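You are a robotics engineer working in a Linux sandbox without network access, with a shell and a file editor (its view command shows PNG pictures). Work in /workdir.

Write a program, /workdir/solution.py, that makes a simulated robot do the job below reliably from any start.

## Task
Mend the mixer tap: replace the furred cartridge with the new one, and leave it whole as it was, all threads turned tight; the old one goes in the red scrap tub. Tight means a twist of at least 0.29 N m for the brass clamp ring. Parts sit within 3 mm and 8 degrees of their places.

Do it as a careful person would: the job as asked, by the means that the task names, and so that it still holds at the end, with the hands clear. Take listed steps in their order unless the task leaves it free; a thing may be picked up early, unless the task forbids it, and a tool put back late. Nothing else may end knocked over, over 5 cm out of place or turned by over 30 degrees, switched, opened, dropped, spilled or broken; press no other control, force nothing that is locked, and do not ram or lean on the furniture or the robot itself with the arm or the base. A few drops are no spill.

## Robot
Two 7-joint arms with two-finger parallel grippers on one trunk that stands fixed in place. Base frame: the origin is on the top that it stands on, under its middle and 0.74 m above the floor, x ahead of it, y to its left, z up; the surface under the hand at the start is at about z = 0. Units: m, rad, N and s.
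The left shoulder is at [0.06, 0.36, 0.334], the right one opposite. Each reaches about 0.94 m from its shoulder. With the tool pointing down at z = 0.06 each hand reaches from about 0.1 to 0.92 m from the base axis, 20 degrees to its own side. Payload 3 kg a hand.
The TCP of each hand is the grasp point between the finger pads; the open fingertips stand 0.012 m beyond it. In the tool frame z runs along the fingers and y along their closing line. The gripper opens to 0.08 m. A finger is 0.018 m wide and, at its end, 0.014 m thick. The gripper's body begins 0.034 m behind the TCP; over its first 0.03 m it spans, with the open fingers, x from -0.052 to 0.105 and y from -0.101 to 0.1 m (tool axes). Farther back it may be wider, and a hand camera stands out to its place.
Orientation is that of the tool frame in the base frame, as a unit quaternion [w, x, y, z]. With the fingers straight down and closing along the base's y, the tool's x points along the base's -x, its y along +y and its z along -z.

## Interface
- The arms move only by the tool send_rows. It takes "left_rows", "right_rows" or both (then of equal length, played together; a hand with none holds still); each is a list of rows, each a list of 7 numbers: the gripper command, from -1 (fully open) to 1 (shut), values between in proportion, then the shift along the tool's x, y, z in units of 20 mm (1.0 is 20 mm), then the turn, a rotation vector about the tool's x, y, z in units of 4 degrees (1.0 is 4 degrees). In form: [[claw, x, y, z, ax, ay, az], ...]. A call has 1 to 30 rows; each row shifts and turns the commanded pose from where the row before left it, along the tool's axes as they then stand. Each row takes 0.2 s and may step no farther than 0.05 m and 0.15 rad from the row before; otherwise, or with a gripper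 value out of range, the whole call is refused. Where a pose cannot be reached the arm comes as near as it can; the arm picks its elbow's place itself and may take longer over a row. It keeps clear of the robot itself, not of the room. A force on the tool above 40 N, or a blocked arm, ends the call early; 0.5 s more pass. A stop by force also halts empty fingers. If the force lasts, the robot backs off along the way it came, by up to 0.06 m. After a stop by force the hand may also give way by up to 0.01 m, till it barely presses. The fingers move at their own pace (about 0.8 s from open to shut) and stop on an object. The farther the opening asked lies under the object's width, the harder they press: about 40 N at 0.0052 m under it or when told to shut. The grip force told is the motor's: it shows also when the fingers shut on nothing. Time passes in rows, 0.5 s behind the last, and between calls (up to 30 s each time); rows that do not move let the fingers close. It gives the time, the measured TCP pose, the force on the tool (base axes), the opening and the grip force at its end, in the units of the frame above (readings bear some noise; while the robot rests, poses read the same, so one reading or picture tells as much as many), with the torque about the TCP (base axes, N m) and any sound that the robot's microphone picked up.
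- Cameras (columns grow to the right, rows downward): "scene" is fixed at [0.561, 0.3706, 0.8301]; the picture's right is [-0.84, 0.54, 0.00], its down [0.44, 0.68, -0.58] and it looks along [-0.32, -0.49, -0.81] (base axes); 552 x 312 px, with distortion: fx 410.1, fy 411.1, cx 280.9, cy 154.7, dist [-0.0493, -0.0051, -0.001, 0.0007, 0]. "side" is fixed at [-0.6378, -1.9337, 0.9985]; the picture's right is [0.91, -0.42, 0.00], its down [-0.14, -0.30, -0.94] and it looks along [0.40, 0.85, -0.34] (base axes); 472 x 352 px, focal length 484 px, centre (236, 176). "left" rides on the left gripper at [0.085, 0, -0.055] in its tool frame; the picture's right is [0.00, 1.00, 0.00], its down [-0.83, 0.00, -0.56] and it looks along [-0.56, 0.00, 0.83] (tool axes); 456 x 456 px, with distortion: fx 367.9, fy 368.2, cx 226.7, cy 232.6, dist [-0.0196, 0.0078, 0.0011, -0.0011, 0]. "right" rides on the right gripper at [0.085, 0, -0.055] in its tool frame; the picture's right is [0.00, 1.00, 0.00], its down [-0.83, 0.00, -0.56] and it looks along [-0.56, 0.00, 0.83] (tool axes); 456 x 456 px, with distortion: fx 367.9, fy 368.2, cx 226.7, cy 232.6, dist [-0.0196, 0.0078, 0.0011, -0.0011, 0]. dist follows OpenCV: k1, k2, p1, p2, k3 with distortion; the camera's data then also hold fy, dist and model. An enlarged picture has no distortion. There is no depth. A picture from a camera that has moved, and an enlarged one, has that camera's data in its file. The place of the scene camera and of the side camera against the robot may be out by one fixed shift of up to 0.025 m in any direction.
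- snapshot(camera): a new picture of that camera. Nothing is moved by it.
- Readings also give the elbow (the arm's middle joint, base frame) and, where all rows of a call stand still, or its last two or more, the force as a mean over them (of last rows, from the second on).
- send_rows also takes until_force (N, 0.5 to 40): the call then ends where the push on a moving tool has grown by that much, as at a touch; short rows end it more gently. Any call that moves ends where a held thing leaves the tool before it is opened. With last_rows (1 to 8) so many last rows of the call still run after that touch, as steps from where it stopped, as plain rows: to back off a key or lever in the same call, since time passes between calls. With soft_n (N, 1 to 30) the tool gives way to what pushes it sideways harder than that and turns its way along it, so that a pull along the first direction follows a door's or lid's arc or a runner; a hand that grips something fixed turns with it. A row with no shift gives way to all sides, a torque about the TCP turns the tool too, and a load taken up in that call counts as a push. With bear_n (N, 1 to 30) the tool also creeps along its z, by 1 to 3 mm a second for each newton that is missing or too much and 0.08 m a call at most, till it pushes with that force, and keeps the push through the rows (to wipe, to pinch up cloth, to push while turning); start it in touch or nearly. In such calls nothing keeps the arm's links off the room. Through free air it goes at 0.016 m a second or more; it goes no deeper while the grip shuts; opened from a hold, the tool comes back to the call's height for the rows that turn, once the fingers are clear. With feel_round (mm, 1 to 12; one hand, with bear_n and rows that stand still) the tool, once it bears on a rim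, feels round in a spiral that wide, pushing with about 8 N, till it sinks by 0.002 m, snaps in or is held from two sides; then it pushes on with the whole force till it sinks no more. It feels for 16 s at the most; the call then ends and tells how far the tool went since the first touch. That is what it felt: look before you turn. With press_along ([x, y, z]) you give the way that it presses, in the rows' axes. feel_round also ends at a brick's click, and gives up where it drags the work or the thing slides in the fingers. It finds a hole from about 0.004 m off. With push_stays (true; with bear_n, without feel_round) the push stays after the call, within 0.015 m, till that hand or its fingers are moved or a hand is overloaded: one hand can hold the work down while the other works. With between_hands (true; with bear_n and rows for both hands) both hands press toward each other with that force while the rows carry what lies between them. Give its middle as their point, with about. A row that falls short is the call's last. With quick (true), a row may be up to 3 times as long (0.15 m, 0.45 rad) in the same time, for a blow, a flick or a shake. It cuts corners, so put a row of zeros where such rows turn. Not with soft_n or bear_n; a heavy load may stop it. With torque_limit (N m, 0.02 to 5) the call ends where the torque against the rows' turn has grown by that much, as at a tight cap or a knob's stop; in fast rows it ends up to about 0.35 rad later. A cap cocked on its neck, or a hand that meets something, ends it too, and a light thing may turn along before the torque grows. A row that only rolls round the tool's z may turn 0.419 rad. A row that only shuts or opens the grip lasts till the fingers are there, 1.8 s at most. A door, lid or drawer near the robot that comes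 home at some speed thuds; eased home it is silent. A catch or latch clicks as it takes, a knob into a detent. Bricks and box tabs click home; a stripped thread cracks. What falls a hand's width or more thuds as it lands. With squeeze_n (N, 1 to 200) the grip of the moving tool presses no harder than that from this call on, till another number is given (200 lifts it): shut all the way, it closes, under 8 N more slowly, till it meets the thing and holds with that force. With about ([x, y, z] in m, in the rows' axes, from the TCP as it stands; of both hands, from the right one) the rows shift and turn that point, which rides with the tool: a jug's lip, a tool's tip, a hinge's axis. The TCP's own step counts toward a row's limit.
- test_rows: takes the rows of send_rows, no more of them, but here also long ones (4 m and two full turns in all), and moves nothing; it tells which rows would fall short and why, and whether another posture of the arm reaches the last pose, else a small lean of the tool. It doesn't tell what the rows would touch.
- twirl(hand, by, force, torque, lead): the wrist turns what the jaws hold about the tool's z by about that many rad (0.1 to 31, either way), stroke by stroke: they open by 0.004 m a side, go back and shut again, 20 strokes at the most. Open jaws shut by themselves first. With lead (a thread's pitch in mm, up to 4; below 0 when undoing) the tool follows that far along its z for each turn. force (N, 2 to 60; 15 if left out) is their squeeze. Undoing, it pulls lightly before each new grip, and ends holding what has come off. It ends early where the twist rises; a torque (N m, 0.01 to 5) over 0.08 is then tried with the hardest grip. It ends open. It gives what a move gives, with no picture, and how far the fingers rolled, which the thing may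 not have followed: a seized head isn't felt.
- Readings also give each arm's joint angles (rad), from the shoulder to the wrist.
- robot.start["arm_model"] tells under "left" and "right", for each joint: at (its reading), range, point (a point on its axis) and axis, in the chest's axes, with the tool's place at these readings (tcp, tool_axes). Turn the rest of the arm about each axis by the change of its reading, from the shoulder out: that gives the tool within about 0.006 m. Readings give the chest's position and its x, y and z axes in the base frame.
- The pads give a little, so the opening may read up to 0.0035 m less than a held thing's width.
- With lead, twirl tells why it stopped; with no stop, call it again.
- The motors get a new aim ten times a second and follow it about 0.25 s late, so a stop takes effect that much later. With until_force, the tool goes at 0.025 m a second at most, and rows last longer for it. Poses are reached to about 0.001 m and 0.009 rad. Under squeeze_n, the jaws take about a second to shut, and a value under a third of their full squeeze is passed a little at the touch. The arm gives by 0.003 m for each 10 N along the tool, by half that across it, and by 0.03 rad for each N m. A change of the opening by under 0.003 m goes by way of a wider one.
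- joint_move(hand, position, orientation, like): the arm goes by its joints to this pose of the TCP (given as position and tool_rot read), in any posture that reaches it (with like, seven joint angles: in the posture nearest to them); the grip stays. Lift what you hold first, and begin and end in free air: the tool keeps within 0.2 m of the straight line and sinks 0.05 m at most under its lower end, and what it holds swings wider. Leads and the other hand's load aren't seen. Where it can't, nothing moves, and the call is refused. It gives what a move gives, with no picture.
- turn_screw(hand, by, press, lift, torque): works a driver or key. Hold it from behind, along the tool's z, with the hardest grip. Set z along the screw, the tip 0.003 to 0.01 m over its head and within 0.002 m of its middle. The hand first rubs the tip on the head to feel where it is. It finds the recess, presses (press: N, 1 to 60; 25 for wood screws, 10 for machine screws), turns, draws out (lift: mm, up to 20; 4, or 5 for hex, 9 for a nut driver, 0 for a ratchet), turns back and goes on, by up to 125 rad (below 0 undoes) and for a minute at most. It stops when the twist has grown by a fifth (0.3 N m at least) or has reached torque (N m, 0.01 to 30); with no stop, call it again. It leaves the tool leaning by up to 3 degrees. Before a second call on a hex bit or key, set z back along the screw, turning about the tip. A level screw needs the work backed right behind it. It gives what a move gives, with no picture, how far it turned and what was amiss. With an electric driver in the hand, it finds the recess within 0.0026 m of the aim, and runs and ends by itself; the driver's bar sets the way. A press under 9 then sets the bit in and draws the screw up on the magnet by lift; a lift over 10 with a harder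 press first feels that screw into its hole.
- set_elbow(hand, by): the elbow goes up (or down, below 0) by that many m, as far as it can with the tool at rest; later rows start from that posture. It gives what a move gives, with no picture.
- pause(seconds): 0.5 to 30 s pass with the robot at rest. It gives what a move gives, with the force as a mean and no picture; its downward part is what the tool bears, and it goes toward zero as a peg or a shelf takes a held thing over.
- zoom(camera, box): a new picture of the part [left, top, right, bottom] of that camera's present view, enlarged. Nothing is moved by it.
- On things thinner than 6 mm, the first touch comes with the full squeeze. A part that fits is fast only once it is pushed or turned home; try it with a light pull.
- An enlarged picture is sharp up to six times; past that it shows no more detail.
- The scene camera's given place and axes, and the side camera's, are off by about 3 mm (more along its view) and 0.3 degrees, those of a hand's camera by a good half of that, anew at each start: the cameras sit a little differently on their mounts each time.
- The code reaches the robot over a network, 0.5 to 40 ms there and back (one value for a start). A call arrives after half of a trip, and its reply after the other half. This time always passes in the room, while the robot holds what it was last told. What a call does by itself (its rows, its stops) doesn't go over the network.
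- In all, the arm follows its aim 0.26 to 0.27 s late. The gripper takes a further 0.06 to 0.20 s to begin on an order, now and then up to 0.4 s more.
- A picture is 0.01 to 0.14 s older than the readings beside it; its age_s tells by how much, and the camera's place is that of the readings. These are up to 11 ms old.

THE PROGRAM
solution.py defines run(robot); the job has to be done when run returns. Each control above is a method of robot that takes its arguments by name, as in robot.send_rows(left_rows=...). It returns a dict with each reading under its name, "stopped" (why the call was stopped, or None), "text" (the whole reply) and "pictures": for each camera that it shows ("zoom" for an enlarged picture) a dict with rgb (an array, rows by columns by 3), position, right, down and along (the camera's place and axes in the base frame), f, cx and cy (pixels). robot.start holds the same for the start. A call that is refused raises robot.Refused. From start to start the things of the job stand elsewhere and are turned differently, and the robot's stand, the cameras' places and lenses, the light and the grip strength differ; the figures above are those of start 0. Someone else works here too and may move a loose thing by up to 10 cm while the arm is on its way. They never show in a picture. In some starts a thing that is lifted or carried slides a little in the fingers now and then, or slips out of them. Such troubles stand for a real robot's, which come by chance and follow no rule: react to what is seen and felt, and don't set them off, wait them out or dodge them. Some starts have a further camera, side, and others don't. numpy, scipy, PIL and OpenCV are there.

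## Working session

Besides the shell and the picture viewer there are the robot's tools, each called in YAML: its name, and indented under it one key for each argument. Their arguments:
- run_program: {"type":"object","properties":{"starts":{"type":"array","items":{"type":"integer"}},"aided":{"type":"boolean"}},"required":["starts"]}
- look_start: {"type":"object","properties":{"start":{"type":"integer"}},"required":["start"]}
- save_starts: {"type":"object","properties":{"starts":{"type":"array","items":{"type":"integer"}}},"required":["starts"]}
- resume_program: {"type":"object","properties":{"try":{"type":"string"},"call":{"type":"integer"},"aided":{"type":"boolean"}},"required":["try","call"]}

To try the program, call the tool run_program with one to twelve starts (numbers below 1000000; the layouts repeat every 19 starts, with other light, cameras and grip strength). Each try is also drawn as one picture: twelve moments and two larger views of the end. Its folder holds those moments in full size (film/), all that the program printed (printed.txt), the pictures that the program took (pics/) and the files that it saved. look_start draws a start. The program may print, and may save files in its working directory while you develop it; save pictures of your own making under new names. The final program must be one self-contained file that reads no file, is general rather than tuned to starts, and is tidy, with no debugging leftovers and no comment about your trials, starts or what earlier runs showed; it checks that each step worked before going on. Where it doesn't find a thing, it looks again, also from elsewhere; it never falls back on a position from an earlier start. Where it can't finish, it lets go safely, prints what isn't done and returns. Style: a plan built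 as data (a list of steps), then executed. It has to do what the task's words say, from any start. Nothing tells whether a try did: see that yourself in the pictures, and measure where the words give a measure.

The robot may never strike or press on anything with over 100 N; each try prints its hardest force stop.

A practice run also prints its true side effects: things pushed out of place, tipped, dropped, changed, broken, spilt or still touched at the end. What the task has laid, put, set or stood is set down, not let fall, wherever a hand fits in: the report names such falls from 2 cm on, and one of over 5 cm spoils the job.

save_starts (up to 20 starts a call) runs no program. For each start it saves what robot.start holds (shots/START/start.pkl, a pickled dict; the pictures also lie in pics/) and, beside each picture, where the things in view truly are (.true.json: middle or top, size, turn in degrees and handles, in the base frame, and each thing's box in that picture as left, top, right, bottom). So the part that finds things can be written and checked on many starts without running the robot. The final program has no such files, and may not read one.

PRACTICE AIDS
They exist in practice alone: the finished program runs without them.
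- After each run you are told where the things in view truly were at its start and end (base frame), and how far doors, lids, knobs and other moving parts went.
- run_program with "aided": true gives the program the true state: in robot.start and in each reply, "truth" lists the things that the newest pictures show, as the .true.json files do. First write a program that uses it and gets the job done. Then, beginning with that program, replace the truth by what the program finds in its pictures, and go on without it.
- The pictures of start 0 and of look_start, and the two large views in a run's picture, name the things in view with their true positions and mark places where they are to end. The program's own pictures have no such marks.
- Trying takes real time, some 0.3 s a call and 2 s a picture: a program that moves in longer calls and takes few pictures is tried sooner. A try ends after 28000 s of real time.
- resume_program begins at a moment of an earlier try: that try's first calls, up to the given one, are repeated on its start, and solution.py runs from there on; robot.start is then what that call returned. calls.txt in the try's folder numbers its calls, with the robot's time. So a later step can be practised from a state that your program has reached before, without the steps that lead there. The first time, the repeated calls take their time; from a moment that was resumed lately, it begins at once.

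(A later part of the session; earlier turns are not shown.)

```bash
cd /workdir && cat src/70_job.py src/90_plan.py
```

```text
# ---------------------------------------------------------------- the job

PITCH = 0.0015
THREAD_RISE = 0.005
GOOD_FIT, FAIR_FIT, POOR_FIT = 0.55, 0.46, 0.34
TIPPING_HEIGHT = 0.045
TIPPING_TURNS = (-60, -100, 30, -20, -140, 70)
TIGHT = (0.38, 0.36, 0.34, 0.32, 0.3)
SEARCH = [((0, 0), 0), ((0, 0), 4), ((0, 0), -4)] + [(0.0016 * heading(a), 0) for a in (0, 180, 60, 240, 120, 300)]


def grip_pose(lie, spot, yaw, pitch=0.0):
    return pose_at(spot[:2] + lie.ahead * heading(spot[3]), spot[2] + max(lie.grip, least_height(pitch)), yaw, pitch)


def drawn_back(pose, distance):
    return np.r_[pose[:3] - distance * axes(pose)[:, 2], pose[3:]]


def way_out(pose):
    """The poses by which a leaning hand leaves a part: back along the fingers, then up and upright."""
    back = drawn_back(pose, 0.05)
    return [back, changed(back, z=back[2] + 0.07, pitch=0.0)]


class Job:
    """The steps of the repair. Each goes by what is known of its part, so that it can be begun again."""

    def __init__(self, robot):
        self.parts = make_parts()
        self.arm, self.other = Arm(robot, "left"), Arm(robot, "right")
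        self.room = Room(list(self.parts.values()), [self.arm.shoulder, self.other.shoulder])
        self.hand = Hand(robot, self.arm, self.room)
        self.least_views = 2
        self.window = None
        self.lever_yaw = None

    # ------------------------------------------------------------ looking

    def make_room(self):
        if not self.other.park():
            raise Trouble("the other arm did not get out of the way")

    def survey(self):
        """Finds the tap, the tub and the new cartridge, from as many viewpoints as it takes."""
        room, cartridge, views, best = self.room, self.parts["new cartridge"], [], 0.0
        for view in self.hand.views():
            views.append(view)
            room.learn_table(views)
            for score, plate in find_plates(view):
                if score > best and (tap := self.read_direction(view, plate)) is not None:
                    best, room.tap = score, tap
            if (tub := find_tub(view)) is not None:
                room.tub = tub
            if places := likely_places(view, cartridge, room.table_tint):
                cartridge.spot = np.r_[places[0], 0.0]
            missing = any(found is None for found in (room.tap, room.tub, cartridge.spot))
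            if len(views) >= self.least_views and not missing:
                break
        self.least_views += 1
        if not views or missing:
            raise Trouble("the tap, the tub or the new cartridge is nowhere to be seen")
        self.note_tap(room.tap)
        room.chart(views)
        self.measure_tap()

    def read_direction(self, view, plate):
        """The tap's spot from its plate and the dots on its lever; None if there are no dots over that plate."""
        hub = np.r_[plate[:2], DOTS[0, 2]]
        dots = find_dots(self.hand.zoom(view, hub, 0.06), hub, 0.018) if view.shows(hub, 12) else None
        return None if dots is None else np.r_[plate[:2], 0.0, wrap(plate[3], bearing(dots[1] - dots[0]) - 90, 180)]

    def note_tap(self, tap):
        self.room.tap = tap
        for part in self.parts.values():
            if part.place == "tap":
                part.spot = self.seat_of(part)

    def seat_of(self, part):
        return self.room.tap + (0, 0, part.seat, 0)

    def measure_tap(self):
        """Looks at the tap from several sides, which also tells how the camera sits on the hand."""
        tap, views = self.room.tap, []
        for turn in (50, 0, -50, -100):
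            yaw = self.arm.natural_yaw(tap) + turn * self.arm.outward
            way = self.hand.find_way([pose_at(tap[:2] - back * heading(yaw + play), z, yaw + play, pitch)]
                                     for play in (0, -0.3 * turn)
                                     for back, z, pitch in ((0.0, 0.27, 10), (0.06, 0.3, 8)))
            if way and self.hand.follow(way[1]):
                views.append(self.hand.zoom(self.hand.snapshot(), tap[:3] + 0.03 * UP, 0.1))
        tap, self.hand.mount = adjust_tap(views, tap)
        self.note_tap(tap)

    def sees(self, view, part):
        """Whether a view shows a part lying loose. If so, its spot and the way it lies are noted."""
        room, best = self.room, (max(FAIR_FIT - 0.06 * part.misses, POOR_FIT), None, None)
        places = [place for place in likely_places(view, part, room.table_tint, part.place == "lost" or part.fallen)
                  if room.clearance(place[None], [part, "plate", "tub"])[0] > 0]
        for place in sorted(places[:6], key=lambda place: norm(place[:2] - part.spot[:2])):
            place[2] = room.ground(place)[1]
            close = self.hand.zoom(view, place + part.height / 2 * UP, 0.045 + part.handle / (2 if part.place == "lost" or part.fallen else 5))
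            best = max(best, recognise(close, part, place), key=lambda fit: fit[0])
            if best[0] > GOOD_FIT:
                break
        if best[1]:
            part.place, part.lie, part.spot = "table", *best[1:]
        return bool(best[1])

    def sees_on_tap(self, part):
        """Whether a part is seen on the tap, from right above it. If so, its height and a lever's yaw are noted."""
        seat = self.seat_of(part)
        close = self.hand.zoom(self.hand.snapshot(), seat[:3] + (part.height / 2 + 0.01) * UP, 0.05)
        if part.handle and (spot := measure(close, part, part.upright, seat)) is not None:
            seat[3] = wrap(spot[3], seat[3])
        rise, seen = measure_on_tap(close, part, seat)
        if seen < 0.72 or rise < -0.0025:
            return False
        part.place, part.lie, part.spot = "tap", part.upright, seat + (0, 0, max(rise, 0.0), 0)
        return True

    def find(self, part):
        """Looks for a part all over the table, and then on the tap."""
        if any(self.sees(view, part) for view in self.hand.views(part.spot)):
            return
        self.hand.go(([pose_at(self.room.tap, OVER_TAP, yaw)] for yaw in self.tap_yaws(part)), ["tap"], "to the tap")
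        if not self.sees_on_tap(part):
            part.place, part.misses = "lost", part.misses + 1
            raise Trouble(f"the {part.name} is nowhere to be seen")

    def find_tub(self):
        for view in self.hand.views(self.room.tub):
            if (tub := find_tub(view)) is not None:
                self.room.tub = tub
                return
        raise Trouble("the tub is nowhere to be seen")

    # ------------------------------------------------------------ taking hold

    def grip_yaws(self, lie, spot):
        """The yaws at which the fingers can take a part on a spot, the easiest first."""
        yaws = self.hand.yaws(spot) if lie.play else [self.arm.yaw_near(spot[3] + turn, spot) for turn in (0, 180)]
        if lie.play < 90:
            yaws = [yaw for yaw in yaws if abs(wrap(yaw - spot[3], 0, 180)) < lie.play + 1]
            yaws.sort(key=lambda yaw: abs(yaw - self.arm.natural_yaw(spot)) + 2 * abs(wrap(yaw - spot[3], 0, 180)))
        return yaws

    def tap_yaws(self, part):
        """The yaws at which the hand can work on a part at the tap, the surest first."""
        yaws = self.grip_yaws(part.upright, self.room.tap)
        if self.window is None:
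            return yaws
        within = sorted((yaw for yaw in yaws if self.window[0] <= yaw <= self.window[1]),
                        key=lambda yaw: abs(yaw - np.mean(self.stroke_ends())))
        return [self.lever_yaw] + within if part.handle else within

    def close_on(self, part, goal, width):
        """Brings the open fingers down round a part, from right above it, and shuts them."""
        self.arm.settle(changed(goal, z=part.block().top + 0.018), within=0.0012)
        if self.hand.feel_down(goal[2], force=4, step=0.005):
            raise Trouble(f"the fingers met something on their way round the {part.name}")
        self.arm.settle(goal)
        if not self.hand.shut_on(width):
            part.place = "lost"
            raise Trouble(f"the fingers did not find the {part.name}")

    def grip_on_tap(self, part):
        self.hand.open(part.width + 0.02)
        self.hand.go(([pose_at(part.spot, z, yaw) for z in (OVER_TAP, part.spot[2] + part.grip)]
                      for yaw in self.tap_yaws(part)), ["tap"], "to the tap")
        self.close_on(part, grip_pose(part.upright, part.spot, self.arm.aim[3]), part.width)
        if part.handle:
            self.lever_yaw = self.arm.aim[3]

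    def lift_off(self, part):
        self.hand.take_hold(part, part.width)
        if not self.arm.move(changed(self.arm.aim, z=self.arm.aim[2] + 0.02), step=0.002, until_force=25):
            self.hand.check_hold()
            self.hand.feel_down(part.spot[2] + part.grip)
            part.place, self.hand.held = "tap", None
            raise Trouble(f"the {part.name} does not come off")
        self.hand.rise(OVER_TAP)

    def ways_to_grip(self, part, twists):
        """Poses over and round a loose part: those that give a wanted twist first, then any upright, then leaning ones."""
        lie, spot = part.lie, part.spot
        yaws = self.grip_yaws(lie, spot)
        grips = [grip_pose(lie, spot, yaw) for yaw in [self.arm.yaw_near(spot[3] - twist, spot) for twist in twists] + yaws]
        grips += [pose_at(spot, spot[2] + part.height, yaw) for yaw in self.hand.yaws(spot)
                  if part.stem and not part.fallen and abs(wrap(yaw - spot[3], 0, 90)) < 21]
        grips += [grip_pose(lie, spot, yaw, pitch) for yaw in yaws[::1 + len(yaws) // 10] for pitch in (25, 45, -25)]
        return [[changed(grip, z=part.block().top + 0.07), grip] for grip in grips]

    def approach(self, part, ways):
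        """Brings the open hand over a loose part, till the part is seen where the way leads. Gives the pose of the grip."""
        for _ in range(5):
            lie, spot = part.lie, part.spot
            self.hand.open(lie.width + (0.034 if part.fallen and part.handle else 0.024))
            grip = self.hand.go(ways(), [part, self.room.ground(spot)[0]], f"to the {part.name}")[1]
            if not self.sees(self.hand.snapshot(), part):
                self.find(part)
                continue
            shift, turn = part.spot - spot, abs(wrap(part.spot[3] - spot[3])) * (part.keyed or lie.play < 90)
            if part.lie is lie and norm(shift[:3]) < 0.008 and turn < 5:
                return grip + (*shift[:3], wrap(shift[3]) * (lie.play == 0), 0, 0)
        raise Trouble(f"the {part.name} does not stay in one place")

    def pick_up(self, part, twists=()):
        grip = self.approach(part, partial(self.ways_to_grip, part, twists))
        width = part.stem if part.stem and grip[2] > part.spot[2] + part.height - 0.005 else part.lie.width
        self.close_on(part, grip, width)
        self.hand.take_hold(part, width)
        self.hand.rise(grip[2] + 0.05)

    def fetch(self, part, twists=()):
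        """Gets a part into the hand, upright, from wherever it is."""
        self.stand_up(part)
        if part.place == "tap":
            self.grip_on_tap(part)
            self.lift_off(part)
        if part.place == "table":
            self.pick_up(part, twists)

    # ------------------------------------------------------------ standing up what has fallen

    def stand_up(self, part):
        """Finds a lost part, and turns a fallen one onto its foot. Where there is no room for that, it is moved first."""
        for number in range(6):
            if part.place == "lost":
                self.find(part)
            if not part.fallen:
                return
            if part.place == "table":
                try:
                    self.tip_over(part, 0.025 * number)
                except NoWay:
                    self.pick_up(part)
            if part.place == "hand":
                self.set_down(part)
        raise Trouble(f"the {part.name} does not stand up")

    def ways_to_tip(self, part, spot, yaws, daring=1.0):
        """Poses over and round a fallen part, and those of the turns that stand it up.

        Daring is how deep the hand may reach into the room that is kept round unknown things.
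        """
        for yaw in yaws:
            grip = grip_pose(part.lie, spot, yaw, part.lie.tips[0][0])
            way = [changed(grip, z=spot[2] + 0.11), grip]
            for start, end in part.lie.tips:
                way += [changed(grip, z=spot[2] + z, pitch=pitch)
                        for z, pitch in ((TIPPING_HEIGHT, start), (TIPPING_HEIGHT, end), (least_height(end), end))]
            known, strange = self.room.clearance(self.hand.points(way), [part, self.room.ground(spot)[0]])
            if known > 0.006 and strange <= daring and norm((drawn_back(way[-1], 0.21)[:3] - self.arm.shoulder)[:2]) > 0.36:
                yield way + way_out(way[-1])

    def tip_over(self, part, daring):
        def ways():
            yaws = [yaw for yaw in self.grip_yaws(part.lie, part.spot) if not part.lie.sideways or abs(wrap(yaw - part.spot[3])) < 90]
            return self.ways_to_tip(part, part.spot, yaws * part.fallen, daring)

        grip = self.approach(part, ways)
        lie, ground = part.lie, part.spot[2]
        self.close_on(part, grip, lie.width)
        part.place = "lost"
        for number, (start, end) in enumerate(lie.tips):
            if number:
                self.hand.move(changed(self.arm.aim, pitch=start))
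                self.hand.shut_on(lie.width)
            high = changed(self.arm.aim, z=ground + TIPPING_HEIGHT)
            self.hand.move(high, changed(high, pitch=end), step=0.006, turn=5)
            self.hand.feel_down(ground + least_height(end), force=2.5, step=0.0015)
            self.hand.open(lie.width + 0.009)
        self.hand.move(*way_out(self.arm.aim), step=0.005, turn=5)

    # ------------------------------------------------------------ setting down

    def lower_onto(self, z):
        """Lowers the held part till it stands. Tells whether that is at the given height, and not on something else."""
        def height():
            return self.hand.held_spot(self.arm.pose)[2] - z

        self.hand.look_at_load()
        if not (self.hand.feel_down(self.arm.pose[2] - height() + 0.006, step=0.005) or self.hand.feel_down(z + 0.006)):
            raise Trouble(f"nothing bears the {self.hand.held.name}")
        if height() < 0.007 or self.hand.look_at_load():
            return height() < 0.007
        self.hand.press_level()
        return True

    def let_go(self, place, z):
        part = self.hand.held
        part.place, part.spot = place, self.hand.held_spot(self.arm.pose)
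        part.spot[2] = z
        self.hand.open(self.hand.opening + 0.018)
        self.hand.rise(OVER_TAP if place == "tap" else part.block().top + 0.05)

    def free_places(self):
        """The bare places of the table, the handiest first."""
        places = patch((0.3, 0.0, 0.0), 0.36, 0.02).reshape(-1, 3)
        places = places[self.room.bare[self.room.index(places)]]
        reach, other_reach = (np.linalg.norm(places[:, :2] - arm.shoulder[:2], axis=1) for arm in (self.arm, self.other))
        awkward = sum(np.maximum(excess, 0) for excess in (0.4 - reach, reach - 0.62, 0.2 - places[:, 0], 0.3 - other_reach))
        crowded = sum(np.maximum(0.15 - other.block().distance(places), 0) for other in self.room.parts
                      if other.place == "table" and other.height > 0.05)
        return places[np.argsort(np.linalg.norm(places[:, :2] - self.room.tap[:2], axis=1) + 3 * awkward + 3 * crowded)]

    def fits_at(self, part, pose):
        return self.room.is_free(part, self.hand.held_spot(pose)) and self.room.clearance(self.hand.points([pose]))[0] > 0.012

    def ways_to_set_down(self, part, turn):
        """Poses over and on free places for the held part.

        The hand stands turned by the given angle there, and has room to take the part anew turned the other way.
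        """
        for place in self.free_places():
            for yaw in self.arm.natural_yaw(place) + turn + np.array([-10, -30, 10, -50, 30]) * self.arm.outward:
                if self.fits_at(part, pose := self.hand.pose_for(place, yaw)):
                    yield [changed(pose, z=pose[2] + 0.06), changed(pose, yaw=yaw - 2 * turn, pitch=0.0), pose]
                    break

    def ways_to_lay_down(self, part):
        """Poses over and on free places for a fallen part, and those that stand it up there."""
        for place, turn in product(self.free_places()[:400:3], TIPPING_TURNS):
            yaw = self.arm.natural_yaw(place) + turn * self.arm.outward
            pose = self.hand.pose_for(place, self.arm.yaw_near(yaw - self.hand.twist * (part.lie.play < 90), place))
            if self.fits_at(part, pose):
                for way in self.ways_to_tip(part, np.r_[place, yaw], [yaw]):
                    yield [changed(pose, z=pose[2] + 0.06), pose, *way]

    def set_down(self, part, turn=0.0):
        ways = self.ways_to_lay_down(part) if part.fallen else islice(self.ways_to_set_down(part, turn), 60)
        self.hand.go(ways, purpose="to a free place")
        if not self.lower_onto(0.0):
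            self.room.avoid(self.arm.pose)
            raise Trouble(f"something lies where the {part.name} was to go")
        self.let_go("table", 0.0)

    # ------------------------------------------------------------ taking apart

    def take_off(self, part):
        if part.place == "lost":
            self.find(part)
        if part.place != "table":
            self.fetch(part)
            self.set_down(part)

    def find_window(self):
        """Finds the yaws between which the hand can turn at the tap, both where it is and above."""
        here = self.arm.aim
        ends = [[self.arm.rehearse([changed(here, z=z), changed(here, z=z, yaw=here[3] + turn)])[0][3]
                 for z in (here[2], OVER_TAP)] for turn in (-140, 140)]
        self.window = (min(max(ends[0]) + 6, here[3]), max(min(ends[1]) - 6, here[3]))

    def stroke_ends(self):
        middle = np.clip(self.arm.natural_yaw(self.room.tap), self.window[0] + 75, self.window[1] - 75)
        return max(self.window[0], middle - 75), min(self.window[1], middle + 75)

    def regrip(self, part, yaw):
        """Lets go of the ring on the tap and takes it again at another yaw."""
        self.hand.open(part.width + 0.012)
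        self.hand.move(changed(self.arm.aim, yaw=yaw), turn=20)
        self.arm.settle(pose_at(part.spot, part.spot[2] + part.grip, yaw))
        if not self.hand.shut_on(part.width):
            raise Trouble(f"the fingers did not find the {part.name}")

    def stroke(self, part, start, end, **options):
        """Turns the ring from one yaw toward another. Tells whether it got there."""
        self.regrip(part, start)
        arrived = self.arm.move(changed(self.arm.aim, yaw=end), turn=11, **options)
        part.spot[2] = np.clip(part.spot[2] + PITCH * (self.arm.aim[3] - start) / 360, part.seat, part.seat + THREAD_RISE)
        return arrived

    def comes_free(self):
        """Whether the gripped part follows a light pull."""
        start = self.arm.pose[2]
        self.arm.move(changed(self.arm.aim, z=self.arm.aim[2] + 0.005), step=0.001, until_force=8)
        return self.arm.pose[2] > start + 0.003

    def unscrew(self, part):
        if part.place == "lost":
            self.find(part)
        if part.place == "tap":
            self.grip_on_tap(part)
            self.find_window()
            low, high = self.stroke_ends()
            for _ in range(int(2200 / max(high - low, 30))):
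                self.stroke(part, low, high)
                if part.spot[2] > part.seat + THREAD_RISE / 2 and self.comes_free():
                    part.spot[2] = self.arm.pose[2] - part.grip
                    self.hand.move(changed(self.arm.aim, yaw=(low + high) / 2), turn=11)
                    self.lift_off(part)
                    break
            else:
                raise Trouble(f"the {part.name} does not come off its thread")
        self.take_off(part)

    def over_tub(self):
        """Whether the tub's floor is seen under the held part."""
        spot = np.r_[self.arm.pose[:2], TUB_FLOOR, self.arm.aim[3]]
        points = placed([(-0.03, 0, 0), (-0.015, 0.026, 0), (-0.015, -0.026, 0)], spot)
        return bool(np.all(redness(self.hand.snapshot().colours(points)) > 0.25))

    def scrap(self, part):
        if part.place == "lost":
            self.find(part)
        self.find_tub()
        if part.place == "table" and self.room.ground(part.spot)[0] == "tub":
            return
        self.fetch(part)
        floor = np.r_[self.room.tub[:2], TUB_FLOOR]
        self.hand.go(([changed(pose, z=pose[2] + 0.06), pose]
                      for pose in (self.hand.pose_for(floor, yaw) for yaw in self.hand.yaws(floor))), ["tub"], "to the tub")
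        if not (self.over_tub() and self.lower_onto(TUB_FLOOR) and self.over_tub()):
            raise Trouble("the tub is no longer in its place")
        self.let_go("tub", TUB_FLOOR)

    # ------------------------------------------------------------ putting together

    def fit(self, part):
        seat = self.seat_of(part) + (0, 0, THREAD_RISE * part.threaded, 0)
        twists = [] if part.threaded else [seat[3] - yaw for yaw in self.tap_yaws(part)]
        self.fetch(part, twists)
        self.arm.snapped = False
        if not (self.bring_over_tap(part, seat) and self.hand.look_at_load() and self.push_home(part, seat)):
            self.hand.rise(OVER_TAP)
            self.set_down(part, min((wrap(twist - self.hand.twist) / 2 for twist in twists[:5]), key=abs, default=0.0))
            raise Trouble(f"the {part.name} has to be taken anew")
        if part.snaps:
            self.hand.press_till_snap()
        self.let_go("tap", seat[2])
        self.check_seat(part, seat)
        if part.snaps and not self.arm.snapped:
            self.press_with_fingertips(part)
            self.check_seat(part, seat)

    def bring_over_tap(self, part, seat):
        """Tells whether the part could be brought over its seat in the way that it is held."""
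        if not self.hand.holds_square:
            return False
        yaws = [] if part.threaded else [self.arm.yaw_near(seat[3] - self.hand.twist, seat)]
        yaws += [] if part.keyed else self.tap_yaws(part)
        try:
            self.hand.go(([changed(pose, z=OVER_TAP), pose] for pose in (self.hand.pose_for(seat, yaw) for yaw in yaws)),
                         ["tap"], "to the tap")
        except NoWay:
            return False
        return True

    def push_home(self, part, seat):
        """Lowers the held part onto its seat. Where it catches, it is lifted and tried a little to the side."""
        z = OVER_TAP - 0.012
        for shift, turn in SEARCH:
            yaw = wrap(seat[3] - self.hand.twist + turn, self.arm.aim[3]) if part.keyed else self.arm.aim[3]
            goal = self.hand.pose_for(seat + (*shift, 0, 0), yaw)
            self.arm.settle(changed(goal, z=z), within=0.0006)
            while True:
                self.hand.feel_down(goal[2] - 0.004, step=0.0015)
                caught = self.arm.pose[2]
                self.hand.bear(14.0 if part.snaps and caught < goal[2] + 0.012 else 5.0)
                if self.arm.pose[2] < goal[2] + 0.0025:
                    return True
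                if self.arm.pose[2] > caught - 0.001:
                    break
            z = self.arm.pose[2] + 0.003
            self.hand.move(changed(self.arm.aim, z=z))
            if not self.hand.look_at_load():
                break
        return False

    def press_with_fingertips(self, part):
        top = part.spot[2] + part.height
        self.hand.open(part.bore)
        self.arm.settle(pose_at(part.spot, top + 0.022, self.arm.aim[3]))
        self.hand.feel_down(top - 0.004)
        self.hand.press_till_snap()
        self.hand.rise(OVER_TAP)
        self.hand.open(0.07)
        if not self.arm.snapped:
            raise Trouble(f"the {part.name} does not snap on")

    def check_seat(self, part, seat):
        if not self.sees_on_tap(part):
            part.place = "lost"
            raise Trouble(f"the {part.name} is not seen on the tap")
        if part.spot[2] > seat[2] + 0.003 or abs(part.spot[3] - seat[3]) > 4.5:
            raise Trouble(f"the {part.name} does not sit right")
        part.spot = seat

    def tighten(self, part):
        self.grip_on_tap(part)
        low, high = self.stroke_ends()
        goals = list(TIGHT)
        for _ in range(int(2600 / max(high - low, 30))):
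            if self.stroke(part, high, low, torque_limit=0.2):
                continue
            twist = self.twist_on(part, goals[0])
            if twist >= goals[0]:
                print(f"  tightened to {twist:.2f} N m")
                self.hand.open(part.width + 0.014)
                self.hand.move(changed(self.arm.aim, yaw=(low + high) / 2), turn=20)
                self.hand.rise(OVER_TAP)
                self.check_seat(part, self.seat_of(part))
                return
            goals = goals[twist > 0.2:] or goals
        raise Trouble(f"the {part.name} does not get tight")

    def twist_on(self, part, goal):
        """Turns the ring on in small steps till it bears a twist. Gives the highest steady twist that was felt."""
        low, high = self.stroke_ends()
        self.regrip(part, high)
        felt, best = [], 0.0
        for yaw in np.arange(high, max(low, high - 66), -1.5)[1:]:
            self.hand.move(changed(self.arm.aim, yaw=yaw))
            felt.append(self.arm.read("wrist_torque")[2])
            if np.mean(felt[-2:]) > goal:
                best = max(best, self.steady_twist())
            if best >= goal or (len(felt) > 20 and np.mean(felt) < 0.05):
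                break
        return max(best, min(goal - 0.01, np.percentile(felt, 75)))

    def steady_twist(self):
        readings = []
        while len(readings) < 4 or (len(readings) < 10 and np.mean(readings) > 0.25):
            self.arm.hold_still(1)
            readings.append(self.arm.read("wrist_torque")[2])
        return np.mean(readings)

    # ------------------------------------------------------------ getting clear

    def back_off(self):
        """Gets the hand up into free air after trouble, with what it holds; turned, if it cannot go straight up."""
        if not self.hand.held:
            self.hand.open(max(self.hand.opening, self.arm.gap + 0.012))
        top = changed(self.arm.aim, z=max(self.arm.aim[2], OVER_TAP))
        goals = [changed(top, yaw=top[3] + turn) for turn in (0, 20, -20, 45, -45)]
        self.arm.move(next((goal for goal in goals if not self.arm.rehearse([goal])[1]), top), step=0.005, until_force=20)

    def clear_hands(self):
        if self.hand.held:
            self.set_down(self.hand.held)
        self.back_off()
        self.hand.open(0.08)
        self.arm.move(changed(self.arm.aim, z=max(self.arm.aim[2], 0.28)))


# ---------------------------------------------------------------- the plan

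PLAN = [
    ("move the other arm out of the way", Job.make_room, None),
    ("find the tap, the tub and the new cartridge", Job.survey, None),
    ("take off the lever", Job.take_off, "lever"),
    ("take off the chrome dome", Job.take_off, "dome"),
    ("take off the red stop ring", Job.take_off, "stop ring"),
    ("unscrew the brass clamp ring", Job.unscrew, "clamp ring"),
    ("put the furred cartridge in the scrap tub", Job.scrap, "old cartridge"),
    ("look at the new cartridge", Job.find, "new cartridge"),
    ("fit the new cartridge", Job.fit, "new cartridge"),
    ("set the brass clamp ring on its thread", Job.fit, "clamp ring"),
    ("tighten the brass clamp ring", Job.tighten, "clamp ring"),
    ("fit the red stop ring", Job.fit, "stop ring"),
    ("fit the chrome dome", Job.fit, "dome"),
    ("fit the lever", Job.fit, "lever"),
    ("take the hand away", Job.clear_hands, None),
]
ATTEMPTS = 6


def carry_out(job, action, part=None):
    """Does one step, trying again after trouble. Tells whether it worked."""
    for attempt in range(ATTEMPTS):
        try:
            if attempt:
                job.back_off()
            action(job, job.parts[part]) if part else action(job)
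            return True
        except (Trouble, job.hand.robot.Refused) as trouble:
            print(f"  {trouble}")
    return False


def run(robot):
    job = Job(robot)
    for number, (name, action, part) in enumerate(PLAN):
        print(name)
        if not carry_out(job, action, part):
            carry_out(job, Job.clear_hands)
            print("Not done: " + "; ".join(step[0] for step in PLAN[number:]))
            return
    print("The tap is mended.")
```

```bash
cd /workdir && cat dev/show.sh dev/ld.py dev/vis.py dev/inj.py mk.sh dev/ed.py; cat dev/trace.py; ls runs | tail -30
```

```text
#!/bin/bash
awk -v a=$2 -v b=$3 '{n=substr($1,2)+0; if(n>=a&&n<=b) print}' /workdir/runs/$1/log.txt | sed -E 's/STOP stopped in /STOP /; s/\(left hand\): //; s/the force on the tool changed by as much as was asked.*(HEARD.*)?/touch \1/; s/ +/ /g; s/\{.squeeze_n.: 200\}/fingers/' | cut -c1-${4:-200}
import pickle,glob,os
def load(*names):
    src=''.join(open(f).read() for f in sorted(glob.glob('/workdir/src/*.py')))
    g={'__name__':'sol'}; import sys,types
    m=types.ModuleType('sol'); sys.modules['sol']=m; exec(compile(src,'sol','exec'),m.__dict__); return m.__dict__
def d14(s): return pickle.load(open(f'/workdir/runs/014_start{s}/data.pkl','rb'))
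S14=(0,1,2,4,5,11,12,17)
import cv2,numpy as np
def pics(path):
    out=[]
    with open(f'/workdir/runs/{path}/pics.pkl','rb') as f:
        while True:
            try: r=pickle.load(f)
            except EOFError: return out
            r['pic']['rgb']=cv2.imdecode(r['pic']['rgb'],1); r['run']=path; r['tr']={t['name']:t for t in r['truth'] or []}; out.append(r)
import sys; sys.path.insert(0,'/workdir/dev'); from ld import *; G=load(); globals().update(G)
from PIL import Image
np.set_printoptions(precision=2,suppress=True,linewidth=170)
PARTS={p.name:p for p in make_parts().values()}
def tspot(r,name):
    t=r['tr'].get({'lever':'mixer lever'}.get(name,name))
    if t is None: return None
    yaw=t['yaw']-90; c=np.array(t['centre'][:2])
    if name=='lever': c=c-0.0335*heading(yaw)
    if 'cartridge' in name: c=c-0.0015*heading(yaw)
    return np.r_[c,t['foot_top_z'][0],yaw]
def draw(view,shape,turn,origin,hidden=None,sc=1,col=(0,255,0)):
    im=cv2.resize(view.rgb.astype(np.uint8),None,fx=sc,fy=sc,interpolation=cv2.INTER_CUBIC); P=shape.edges((view.eye-origin)@turn)[0]@turn.T+origin
    for u in (view.project(P)+0.5)*sc-0.5: cv2.circle(im,tuple(np.int32(np.round(u*16))),12,col,-1,cv2.LINE_AA,4)
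    return im
def mont(ims,cols,size=None):
    if size: ims=[cv2.resize(i,(size,size),interpolation=cv2.INTER_AREA) for i in ims]
    ims=ims+[0*ims[0]]*(-len(ims)%cols)
    Image.fromarray(np.vstack([np.hstack(ims[k:k+cols]) for k in range(0,len(ims),cols)])).save('/tmp/m.png')


# ======== development: slips made on purpose
import random
_send=Arm.send; _rng=[None]; _left=[2]
def _slipping(s,rows,**o):
    j=_job[0]
    if _rng[0] is None: _rng[0]=random.Random(int(1e5*s.robot.start['left_position'][0])+int(1e5*s.robot.start['right_position'][1]))
    p=j.hand.held
    if s.side=='left' and p and _left[0] and not o and len(rows)>=6 and s.claw==1 and s.aim[2]>0.03 and _rng[0].random()<(0.35 if p.handle or p.stem else 0.12):
        _left[0]-=1; k=_rng[0].randrange(2,len(rows)-2)
        rows=[r if i<k else [1-(j.hand.opening+0.014)/0.04]+r[1:] for i,r in enumerate(rows)]
        _send(s,rows); _send(s,[[1,0,0,0,0,0,0]],squeeze_n=200); print('  SLIP MADE '+p.name)
    else: _send(s,rows,**o)
Arm.send=_slipping
#!/bin/bash
cd /workdir; cat src/*.py > solution.py; for f in "$@"; do cat dev/$f.py >> solution.py; done; python3 -m py_compile solution.py && wc -l solution.py
import re
def sub(f,a,b,cnt=1):
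    f='/workdir/src/'+f+'.py'; s=open(f).read(); assert a in s,(f,a); open(f,'w').write(s.replace(a,b,cnt))
def subdef(f,name,new):
    f='/workdir/src/'+f+'.py'; s=open(f).read(); m=re.search(r'^( *)def '+name+r'\(',s,re.M); assert m,(f,name)
    i=m.start(); ind=m.group(1)
    m2=re.compile(r'\n\n+(?='+ind+r'(?:def |@|# ---|class )|\S)|\n*\Z').search(s,i)
    new=new.strip('\n')
    open(f,'w').write(s[:i]+new+s[m2.start():] if new else s[:i]+s[m2.end():])


# ======== development tracing
import builtins, pickle, time, traceback
np.set_printoptions(precision=4, suppress=True, linewidth=200)
_log=open('log.txt','w'); _T={}; _pics=[]; _tag=['']; _n=[0]; _t=[0.0]
def log(*a): builtins.print(f'[{_n[0]} {_t[0]:.0f}s]',*a,file=_log,flush=True)
_NAMES={'lever':'mixer lever'}
def print(*a):
    log('##',*a)
    if a[0].startswith((' ','Not','The')): builtins.print(*a)
def true_spot(part):
    t=_T.get(_NAMES.get(part.name,part.name))
    if t is None: return None
    yaw=t['yaw']-90; c=np.array(t['centre'][:2])
    if part.handle: c=c-0.0335*heading(yaw)
    return np.r_[c,t['foot_top_z'][0],yaw]
class _Robot:
    def __init__(s,r): s.r=r; s.start=r.start; s.Refused=r.Refused
    def __getattr__(s,name):
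        def call(**k):
            try: rep=getattr(s.r,name)(**k)
            except s.r.Refused as e: log('REFUSED',name,str(e)[:200]); raise
            _n[0]+=1; _t[0]=rep.get('time',_t[0])
            for t in rep.get('truth') or []:
                if 'tilt' not in t or 'centre' not in t: continue
                o=_T.get(t['name']); h=_job[0].hand.held
                if o and norm(np.array(o['centre'])-t['centre'])>0.006 and not(h and _NAMES.get(h.name,h.name)==t['name']) and (o['centre'][2]<0.05 or t['centre'][2]<0.05): log('MOVED',t['name'],o['centre'],'->',t['centre'],t['yaw'],'tilt',t['tilt'])
                _T[t['name']]=t
            if name in('snapshot','zoom'):
                j=_job[0]; pic=dict(list(rep['pictures'].values())[0]); pic['rgb']=cv2.imencode('.png',np.asarray(pic['rgb'],np.uint8))[1]
                with open('pics.pkl','ab') as f: pickle.dump(dict(n=_n[0],tag=_tag[0],kind=name,pic=pic,pose=j.arm.pose,gap=j.arm.gap,mount=j.hand.mount,truth=rep.get('truth'),held=j.hand.held and j.hand.held.name,foot=j.hand.foot,twist=j.hand.twist,tap=j.room.tap,tint=j.room.table_tint,spots={p.name:(p.place,p.spot) for p in j.parts.values()}),f)
            elif name=='test_rows':
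                if 'fall short' in rep['text']: log('   test:',rep['text'][rep['text'].index('fall short'):][:130])
            elif 'left_position' in rep:
                o={a:b for a,b in k.items() if not a.endswith('rows') and a not in('position','orientation','like','hand')}
                rows=k.get('left_rows',[]); w,x,y,z=rep['left_tool_rot']
                e=(Rotation.from_quat([x,y,z,w])*Rotation.from_matrix(DOWN)).as_euler('ZYX',degrees=True)
                log('    ',name[:4],len(rows),o or '',np.array(rep['left_position']),e.round(1),'F',rep.get('left_mean force',rep['left_ft_force']),'T',rep['left_wrist_torque'][2],'gap',rep['left_finger_gap'],('gf',rep['left_finger_force']) if 'squeeze_n' in k and rows[0][0]==1 else '',('STOP '+rep['stopped'][:160]) if rep['stopped'] else '',('HEARD '+str(rep['heard'])) if rep.get('heard') else '', ('q'+str(np.round(rep['left_joint angles'],1))) if len(rows)>4 and not o or name=='joint_move' else '', rep['text'][:400].replace('\n',' ') if 'feel_round' in k else '')
            return rep
        return call
_job=[None]; _init=Job.__init__
def _new(s,robot): _job[0]=s; _init(s,robot)
Job.__init__=_new
def _tr(part):
    t=_T.get(_NAMES.get(part.name,part.name)); return None if t is None else (true_spot(part),t['tilt'])
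def _wrapf(name,show):
    f=globals()[name]
    def g(*a):
        r=f(*a)
        try: log(name,*show(a,r))
        except Exception as e: log('TRACE',name,repr(e))
        return r
    globals()[name]=g
def _hand(a,r):
    v,part,pose,foot,twist=a; t=_tr(part)
    return part.name,'shift',(1000*r[0]).round(1),'seen',round(r[1],2),*(() if t is None else ('true',(1000*(axes(pose).T@(t[0][:3]-pose[:3])-foot)).round(1),round(wrap(t[0][3]-pose[3]-twist),1),'tilt',t[1]))
_wrapf('measure_in_hand',_hand)
_wrapf('recognise',lambda a,r:(a[1].name,'at',a[2][:2],'score',round(r[0],2),'lie',r[1] and a[1].lies.index(r[1]),r[2],'was',a[1].spot,'true',_T.get(_NAMES.get(a[1].name,a[1].name),{}).get('centre'),_tr(a[1])))
_wrapf('measure_on_tap',lambda a,r:(a[1].name,'rise',round(1000*r[0],1),'seen',round(r[1],2),'true',_tr(a[1])))
_wrapf('find_tub',lambda a,r:(r,_T.get('red scrap tub',{}).get('centre')))
_wrapf('adjust_tap',lambda a,r:(len(a[0]),r))
_wrapf('find_plates',lambda a,r:([(float(round(s,1)),p.round(3).tolist()) for s,p in r],))
def _tagged(cls,name):
    f=getattr(cls,name)
    def g(s,*a):
        old=_tag[0]; _tag[0]=name+''.join(' '+x.name for x in a if isinstance(x,Part))
        try: return f(s,*a)
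        finally:
            _tag[0]=old
            if name=='find_window': log('window',s.window)
    setattr(cls,name,g)
for _m in ('sees_on_tap','find','pick_up','find_tub','over_tub','find_window','tip_over'): _tagged(Job,_m)
_tagged(Hand,'look_at_load')
_run=run
def run(robot):
    try: _run(_Robot(robot))
    except Exception: log(traceback.format_exc()); raise
022_start29
022_start4
023_start4
024_start4
025_start0
025_start1
025_start10
025_start12
025_start3
025_start5
025_start7
025_start9
026_start4
027_start1
027_start12
027_start3
027_start5
028_start3
029_start19
029_start23
029_start30
029_start31
029_start32
029_start33
029_start34
029_start35
029_start36
029_start37
029_start39
029_start4
```

```bash
cd /workdir && dev/show.sh 029_start30 150 200 220 | head -80
```

```text
[150 214s] send 5 {'until_force': 8} [ 0.0098 -0.1499 0.132 ] [-21.8 -0.2 0.2] F [0.3, -0.8, -0.2] T -0.01 gap 0.0466 
[151 216s] send 7 [ 0.0105 -0.1499 0.1307] [-96.8 0. 0. ] F [-0.2, -0.4, -0.7] T 0.0 gap 0.0466 q[ 0.3 1. 1.4 2.3 -1.2 1.1 0.7] 
[152 218s] send 10 {'until_force': 25} [ 0.0099 -0.1503 0.1512] [-96.6 -0.1 0.1] F [-0.1, 0.4, -0.2] T 0.0 gap 0.0466 
[153 219s] send 3 [ 0.0097 -0.1498 0.1634] [-96.6 0. 0. ] F [0.4, -0.8, -1.1] T -0.01 gap 0.0466 
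[154 220s] send 3 [ 0.0095 -0.1486 0.2 ] [-96.6 0. 0. ] F [0.0, 0.8, -0.5] T -0.01 gap 0.0466 
[155 220s] test: fall short: row 2, 3, 4, 5, 6, 7, 8, 9, 10 (row 2: the arm would meet the other arm; short by 0.037 m and 0.035 rad; another postu
[157 227s] send 20 [ 0.3014 -0.2783 0.0763] [-79.6 -0. 0.3] F [-0.3, 0.5, 0.3] T 0.01 gap 0.0466 q[ 0.4 1.2 1.1 1.6 -1.2 1.2 0.4] 
[158 228s] send 2 [ 0.3015 -0.2781 0.0765] [-79.6 0.1 0.3] F [0.02, 0.28, -0.4] T 0.04 gap 0.0466 
[159 228s] measure_in_hand brass clamp ring shift [1. 0. 0.7] seen 1.0 true [ 0.7 -0.6 1.3] 53.8 tilt 0
[160 231s] send 11 {'until_force': 3.0} [ 0.2996 -0.2793 0.0213] [-79.6 -0. 0.3] F [0.0, 0.1, -0.9] T -0.03 gap 0.0466 
[161 234s] send 16 {'until_force': 3.0} [ 0.3002 -0.2795 0.0169] [-79.6 0.1 0.2] F [-0.9, 0.5, 1.1] T -0.02 gap 0.0466 STOP row 8 touch 
[162 235s] send 1 fingers [ 0.3002 -0.2795 0.0168] [-79.6 0.1 0.2] F [-0.02, -0.07, -0.14] T 0.01 gap 0.0649 
[163 236s] send 3 [ 0.2991 -0.2791 0.0293] [-79.6 -0. 0.2] F [-0.2, 0.0, 0.0] T -0.01 gap 0.0649 
[164 237s] send 3 [ 0.2988 -0.2787 0.0665] [-79.6 -0. 0.3] F [0.3, -0.6, -0.1] T -0.01 gap 0.0649 
[164 237s] ## put the furred cartridge in the scrap tub
[165 237s] test: fall short: row 3 (row 3: the arm would meet the other arm; short by 0.046 m and 0.0 rad; another posture of the arm reaches the l
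[166 237s] test: fall short: row 3, 4, 5 (row 3: the arm would meet the other arm; short by 0.046 m and 0.0 rad; another posture of the arm reaches
[167 237s] test: fall short: row 3 (row 3: the arm would meet the other arm; short by 0.046 m and 0.0 rad; another posture of the arm reaches the l
[168 237s] test: fall short: row 3 (row 3: the arm would meet the other arm; short by 0.046 m and 0.0 rad; another posture of the arm reaches the l
[169 237s] test: fall short: row 3 (row 3: the arm would meet the other arm; short by 0.046 m and 0.0 rad; another posture of the arm reaches the l
[170 237s] test: fall short: row 3, 4, 5 (row 3: the arm would meet the other arm; short by 0.046 m and 0.0 rad; another posture of the arm reaches
[171 237s] test: fall short: row 3 (row 3: the arm would meet the other arm; short by 0.046 m and 0.0 rad; another posture of the arm reaches the l
[172 237s] test: fall short: row 3 (row 3: the arm would meet the other arm; short by 0.046 m and 0.0 rad; another posture of the arm reaches the l
[173 237s] test: fall short: row 3 (row 3: the arm would meet the other arm; short by 0.046 m and 0.0 rad; another posture of the arm reaches the l
[174 237s] test: fall short: row 3, 4, 5 (row 3: the arm would meet the other arm; short by 0.046 m and 0.0 rad; another posture of the arm reaches
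[175 237s] test: fall short: row 3 (row 3: the arm would meet the other arm; short by 0.046 m and 0.0 rad; another posture of the arm reaches the l
[176 237s] test: fall short: row 3 (row 3: the arm would meet the other arm; short by 0.046 m and 0.0 rad; another posture of the arm reaches the l
[177 237s] test: fall short: row 3 (row 3: the arm would meet the other arm; short by 0.046 m and 0.0 rad; another posture of the arm reaches the l
[178 237s] test: fall short: row 3, 4, 5 (row 3: the arm would meet the other arm; short by 0.046 m and 0.0 rad; another posture of the arm reaches
[179 237s] test: fall short: row 3 (row 3: the arm would meet the other arm; short by 0.046 m and 0.0 rad; another posture of the arm reaches the l
[180 237s] test: fall short: row 3 (row 3: the arm would meet the other arm; short by 0.046 m and 0.0 rad; another posture of the arm reaches the l
[181 237s] test: fall short: row 3 (row 3: the arm would meet the other arm; short by 0.046 m and 0.0 rad; another posture of the arm reaches the l
[182 237s] test: fall short: row 3, 4, 5 (row 3: the arm would meet the other arm; short by 0.046 m and 0.0 rad; another posture of the arm reaches
[183 237s] test: fall short: row 3 (row 3: the arm would meet the other arm; short by 0.046 m and 0.0 rad; another posture of the arm reaches the l
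[184 237s] test: fall short: row 3 (row 3: the arm would meet the other arm; short by 0.046 m and 0.0 rad; another posture of the arm reaches the l
[185 237s] test: fall short: row 3 (row 3: the arm would meet the other arm; short by 0.059 m and 0.0 rad; another posture of the arm reaches the l
[186 237s] test: fall short: row 3, 4, 5 (row 3: the arm would meet the other arm; short by 0.059 m and 0.0 rad; another posture of the arm reaches
[187 237s] test: fall short: row 3 (row 3: the arm would meet the other arm; short by 0.059 m and 0.0 rad; another posture of the arm reaches the l
[188 237s] test: fall short: row 3 (row 3: the arm would meet the other arm; short by 0.059 m and 0.0 rad; another posture of the arm reaches the l
[189 237s] test: fall short: row 3 (row 3: the arm would meet the other arm; short by 0.059 m and 0.0 rad; another posture of the arm reaches the l
[190 237s] test: fall short: row 3, 4, 5 (row 3: the arm would meet the other arm; short by 0.059 m and 0.0 rad; another posture of the arm reaches
[191 237s] test: fall short: row 3 (row 3: the arm would meet the other arm; short by 0.059 m and 0.0 rad; another posture of the arm reaches the l
[192 237s] test: fall short: row 3 (row 3: the arm would meet the other arm; short by 0.059 m and 0.0 rad; another posture of the arm reaches the l
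[193 237s] test: fall short: row 3, 4 (row 3: the arm would meet the other arm; short by 0.059 m and 0.0 rad; another posture of the arm reaches th
[194 237s] test: fall short: row 3, 4, 5 (row 3: the arm would meet the other arm; short by 0.059 m and 0.0 rad; another posture of the arm reaches
[195 237s] test: fall short: row 3 (row 3: the arm would meet the other arm; short by 0.059 m and 0.0 rad; another posture of the arm reaches the l
[196 237s] test: fall short: row 3 (row 3: the arm would meet the other arm; short by 0.059 m and 0.0 rad; another posture of the arm reaches the l
[197 237s] test: fall short: row 3, 4, 5, 6 (row 3: the arm would meet the other arm; short by 0.059 m and 0.0 rad; another posture of the arm reac
[198 237s] test: fall short: row 3, 4, 5 (row 3: the arm would meet the other arm; short by 0.059 m and 0.0 rad; another posture of the arm reaches
[199 237s] test: fall short: row 3 (row 3: the arm would meet the other arm; short by 0.059 m and 0.0 rad; another posture of the arm reaches the l
[200 237s] test: fall short: row 3 (row 3: the arm would meet the other arm; short by 0.059 m and 0.0 rad; another posture of the arm reaches the l
```

```bash
cd /workdir && dev/show.sh 029_start30 200 420 260 | grep -v 'test: fall' | head -40;  dev/show.sh 029_start30 0 30 260 | head -40; grep 'test:' runs/029_start30/log.txt | sed -E 's/.*\(row [0-9]+: ([^;]*);.*/\1/' | sort | uniq -c; tail -12 runs/029_start30/log.txt | cut -c1-250; cat runs/029_start30/printed.txt | tail -30
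```

```text
[408 237s] ## the tub is nowhere to be seen
[409 249s] send 1 fingers [ 0.2987 -0.2787 0.0661] [-79.6 0.1 0.2] F [-0.17, -0.05, 0.0] T -0.01 gap 0.0769 
[411 255s] send 27 {'until_force': 20} [ 0.2995 -0.2791 0.2018] [-79.6 0.1 0.2] F [0.1, -0.4, 0.2] T -0.02 gap 0.0769 
[0 0s] ## move the other arm out of the way
[1 3s] join 0 [ 0.4851 -0.0106 0.3672] [0. 0. 0.] F [-0.7, -0.7, 0.1] T -0.01 gap 0.0799 q[ 0.6 0. 0.1 1.9 -0. 1.2 0.7] 
[1 3s] ## find the tap, the tub and the new cartridge
[2 7s] join 0 [0.3642 0.0851 0.4907] [-45.1 28. 0. ] F [0.2, -0.2, 0.6] T 0.03 gap 0.0799 q[-0.9 0.5 2. 1.8 -0.3 2.1 0.3] 
[3 8s] send 2 [0.3642 0.0849 0.4905] [-45.1 28.1 0. ] F [0.0, -0.29, 0.06] T -0.02 gap 0.0799 
[4 8s] find_plates [(7.0, [0.334, -0.313, 0.0, -145.491]), (6.8, [0.345, -0.313, 0.0, -153.004]), (6.7, [0.321, -0.348, 0.0, -91.941]), (6.5, [0.309, -0.309, 0.0, 126.674])]
[4 8s] find_tub [ 0.2934 0.0087 0. 95.7929] [0.295, 0.01, 0.02]
[5 12s] join 0 [ 0.2186 -0.1308 0.4924] [-79.7 26.1 0.2] F [-0.3, 0.4, -0.9] T 0.03 gap 0.0799 q[ 0.3 0.5 1.3 1.3 -0.4 2.1 0.2] 
[6 13s] send 2 [ 0.2187 -0.1306 0.4924] [-79.7 26.1 0.2] F [0.06, -0.18, 0.24] T -0.04 gap 0.0799 
[7 13s] find_plates [(8.1, [0.013, -0.149, 0.0, 0.0]), (6.7, [-0.052, -0.443, 0.0, 90.0]), (6.6, [-0.039, -0.457, 0.0, -186.212]), (6.1, [-0.046, 0.1, 0.0, 86.553])]
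[8 13s] find_tub [ 0.2961 0.0124 0. 96.0036] [0.295, 0.01, 0.02]
[10 21s] send 13 [ 0.01 -0.1484 0.2697] [-45.3 10.2 0.2] F [-0.3, 0.4, -0.2] T 0.01 gap 0.0799 q[0.8 0. 0.8 2.2 0.1 1.1 0.8] 
[11 22s] send 2 [ 0.0105 -0.1485 0.2699] [-45.3 10.2 0.2] F [0.3, 0.02, 0.03] T -0.03 gap 0.0799 
[15 24s] send 7 [ 0.012 -0.1492 0.2698] [-95.4 10.1 -0.1] F [-0.3, 0.1, -0.6] T 0.02 gap 0.0799 q[ 0.8 0.1 0.9 2.1 -0.1 1.1 0.1] 
[16 26s] send 2 [ 0.0121 -0.1491 0.2699] [-95.1 10.1 -0.2] F [0.09, 0.16, 0.02] T 0.0 gap 0.0799 
[20 28s] send 7 [ 0.0123 -0.1482 0.2707] [-145.3 10.1 0. ] F [1.5, -0.9, -0.3] T 0.01 gap 0.0799 q[ 0.2 0.5 1.6 2.2 -0.6 1.2 -0.4] 
[21 29s] send 2 [ 0.0123 -0.1482 0.2707] [-145.3 10.1 0. ] F [-0.04, 0.05, 0.12] T -0.03 gap 0.0799 
[25 31s] send 7 [ 0.0118 -0.1488 0.2705] [164.5 9.7 0.1] F [-0.1, -0.8, 0.2] T 0.01 gap 0.0799 q[ 0.2 0.8 1.7 2.2 -1. 1.3 -1. ] 
[26 32s] send 2 [ 0.0121 -0.1489 0.2705] [164.9 9.8 0.1] F [0.05, 0.01, -0.31] T 0.0 gap 0.0799 
[28 32s] adjust_tap 4 (array([ 0.01 , -0.1504, 0.0003, 0.0166]), array([ 0.0007, 0.0011, 0.0049, -0.0002, -0.0015, -0.0009]))
[28 32s] ## take off the lever
[29 34s] send 1 fingers [ 0.0121 -0.1489 0.2705] [164.8 9.8 0.1] F [0.01, 0.25, 0.12] T 0.02 gap 0.0621 
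   1465 the arm would meet the other arm
      2 the arm would meet the robot's body
[1629 304s]    test: fall short: row 1, 2, 3, 4, 5, 6, 7, 8, 9, 10 (row 1: the arm would meet the other arm; short by 0.033 m and 0.0 rad; another post
[1630 304s]    test: fall short: row 1, 2, 3 (row 1: the arm would meet the other arm; short by 0.033 m and 0.0 rad; another posture of the arm reaches
[1631 304s]    test: fall short: row 1, 2 (row 1: the arm would meet the other arm; short by 0.033 m and 0.0 rad; another posture of the arm reaches th
[1632 304s]    test: fall short: row 1, 2 (row 1: the arm would meet the other arm; short by 0.033 m and 0.0 rad; another posture of the arm reaches th
[1633 304s]    test: fall short: row 1, 2, 3, 4, 5, 6, 7, 8, 9 (row 1: the arm would meet the other arm; short by 0.033 m and 0.0 rad; another posture 
[1634 304s]    test: fall short: row 1, 2, 3 (row 1: the arm would meet the other arm; short by 0.033 m and 0.0 rad; another posture of the arm reaches
[1635 304s]    test: fall short: row 1, 2 (row 1: the arm would meet the other arm; short by 0.033 m and 0.0 rad; another posture of the arm reaches th
[1635 304s] ##   the tub is nowhere to be seen
[1636 316s]      send 1 {'squeeze_n': 200} [ 0.2994 -0.2791  0.2016] [-79.6   0.1   0.2] F [-0.27, 0.09, 0.39] T 0.0 gap 0.0799     
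[1637 317s]      send 1 {'squeeze_n': 200} [ 0.2994 -0.2791  0.2016] [-79.6   0.1   0.2] F [-0.14, 0.02, 0.48] T 0.04 gap 0.0799     
[1638 318s]      send 3  [ 0.3    -0.2792  0.2303] [-79.6   0.1   0.2] F [0.2, 0.2, -0.5] T -0.02 gap 0.0799     
[1638 318s] ## Not done: put the furred cartridge in the scrap tub; look at the new cartridge; fit the new cartridge; set the brass clamp ring on its thread; tighten the brass clamp ring; fit the red stop ring; fit the chrome dome; fit the lever; tak
  the tub is nowhere to be seen
  the tub is nowhere to be seen
  the tub is nowhere to be seen
  the tub is nowhere to be seen
  the tub is nowhere to be seen
  the tub is nowhere to be seen
Not done: put the furred cartridge in the scrap tub; look at the new cartridge; fit the new cartridge; set the brass clamp ring on its thread; tighten the brass clamp ring; fit the red stop ring; fit the chrome dome; fit the lever; take the hand away
```

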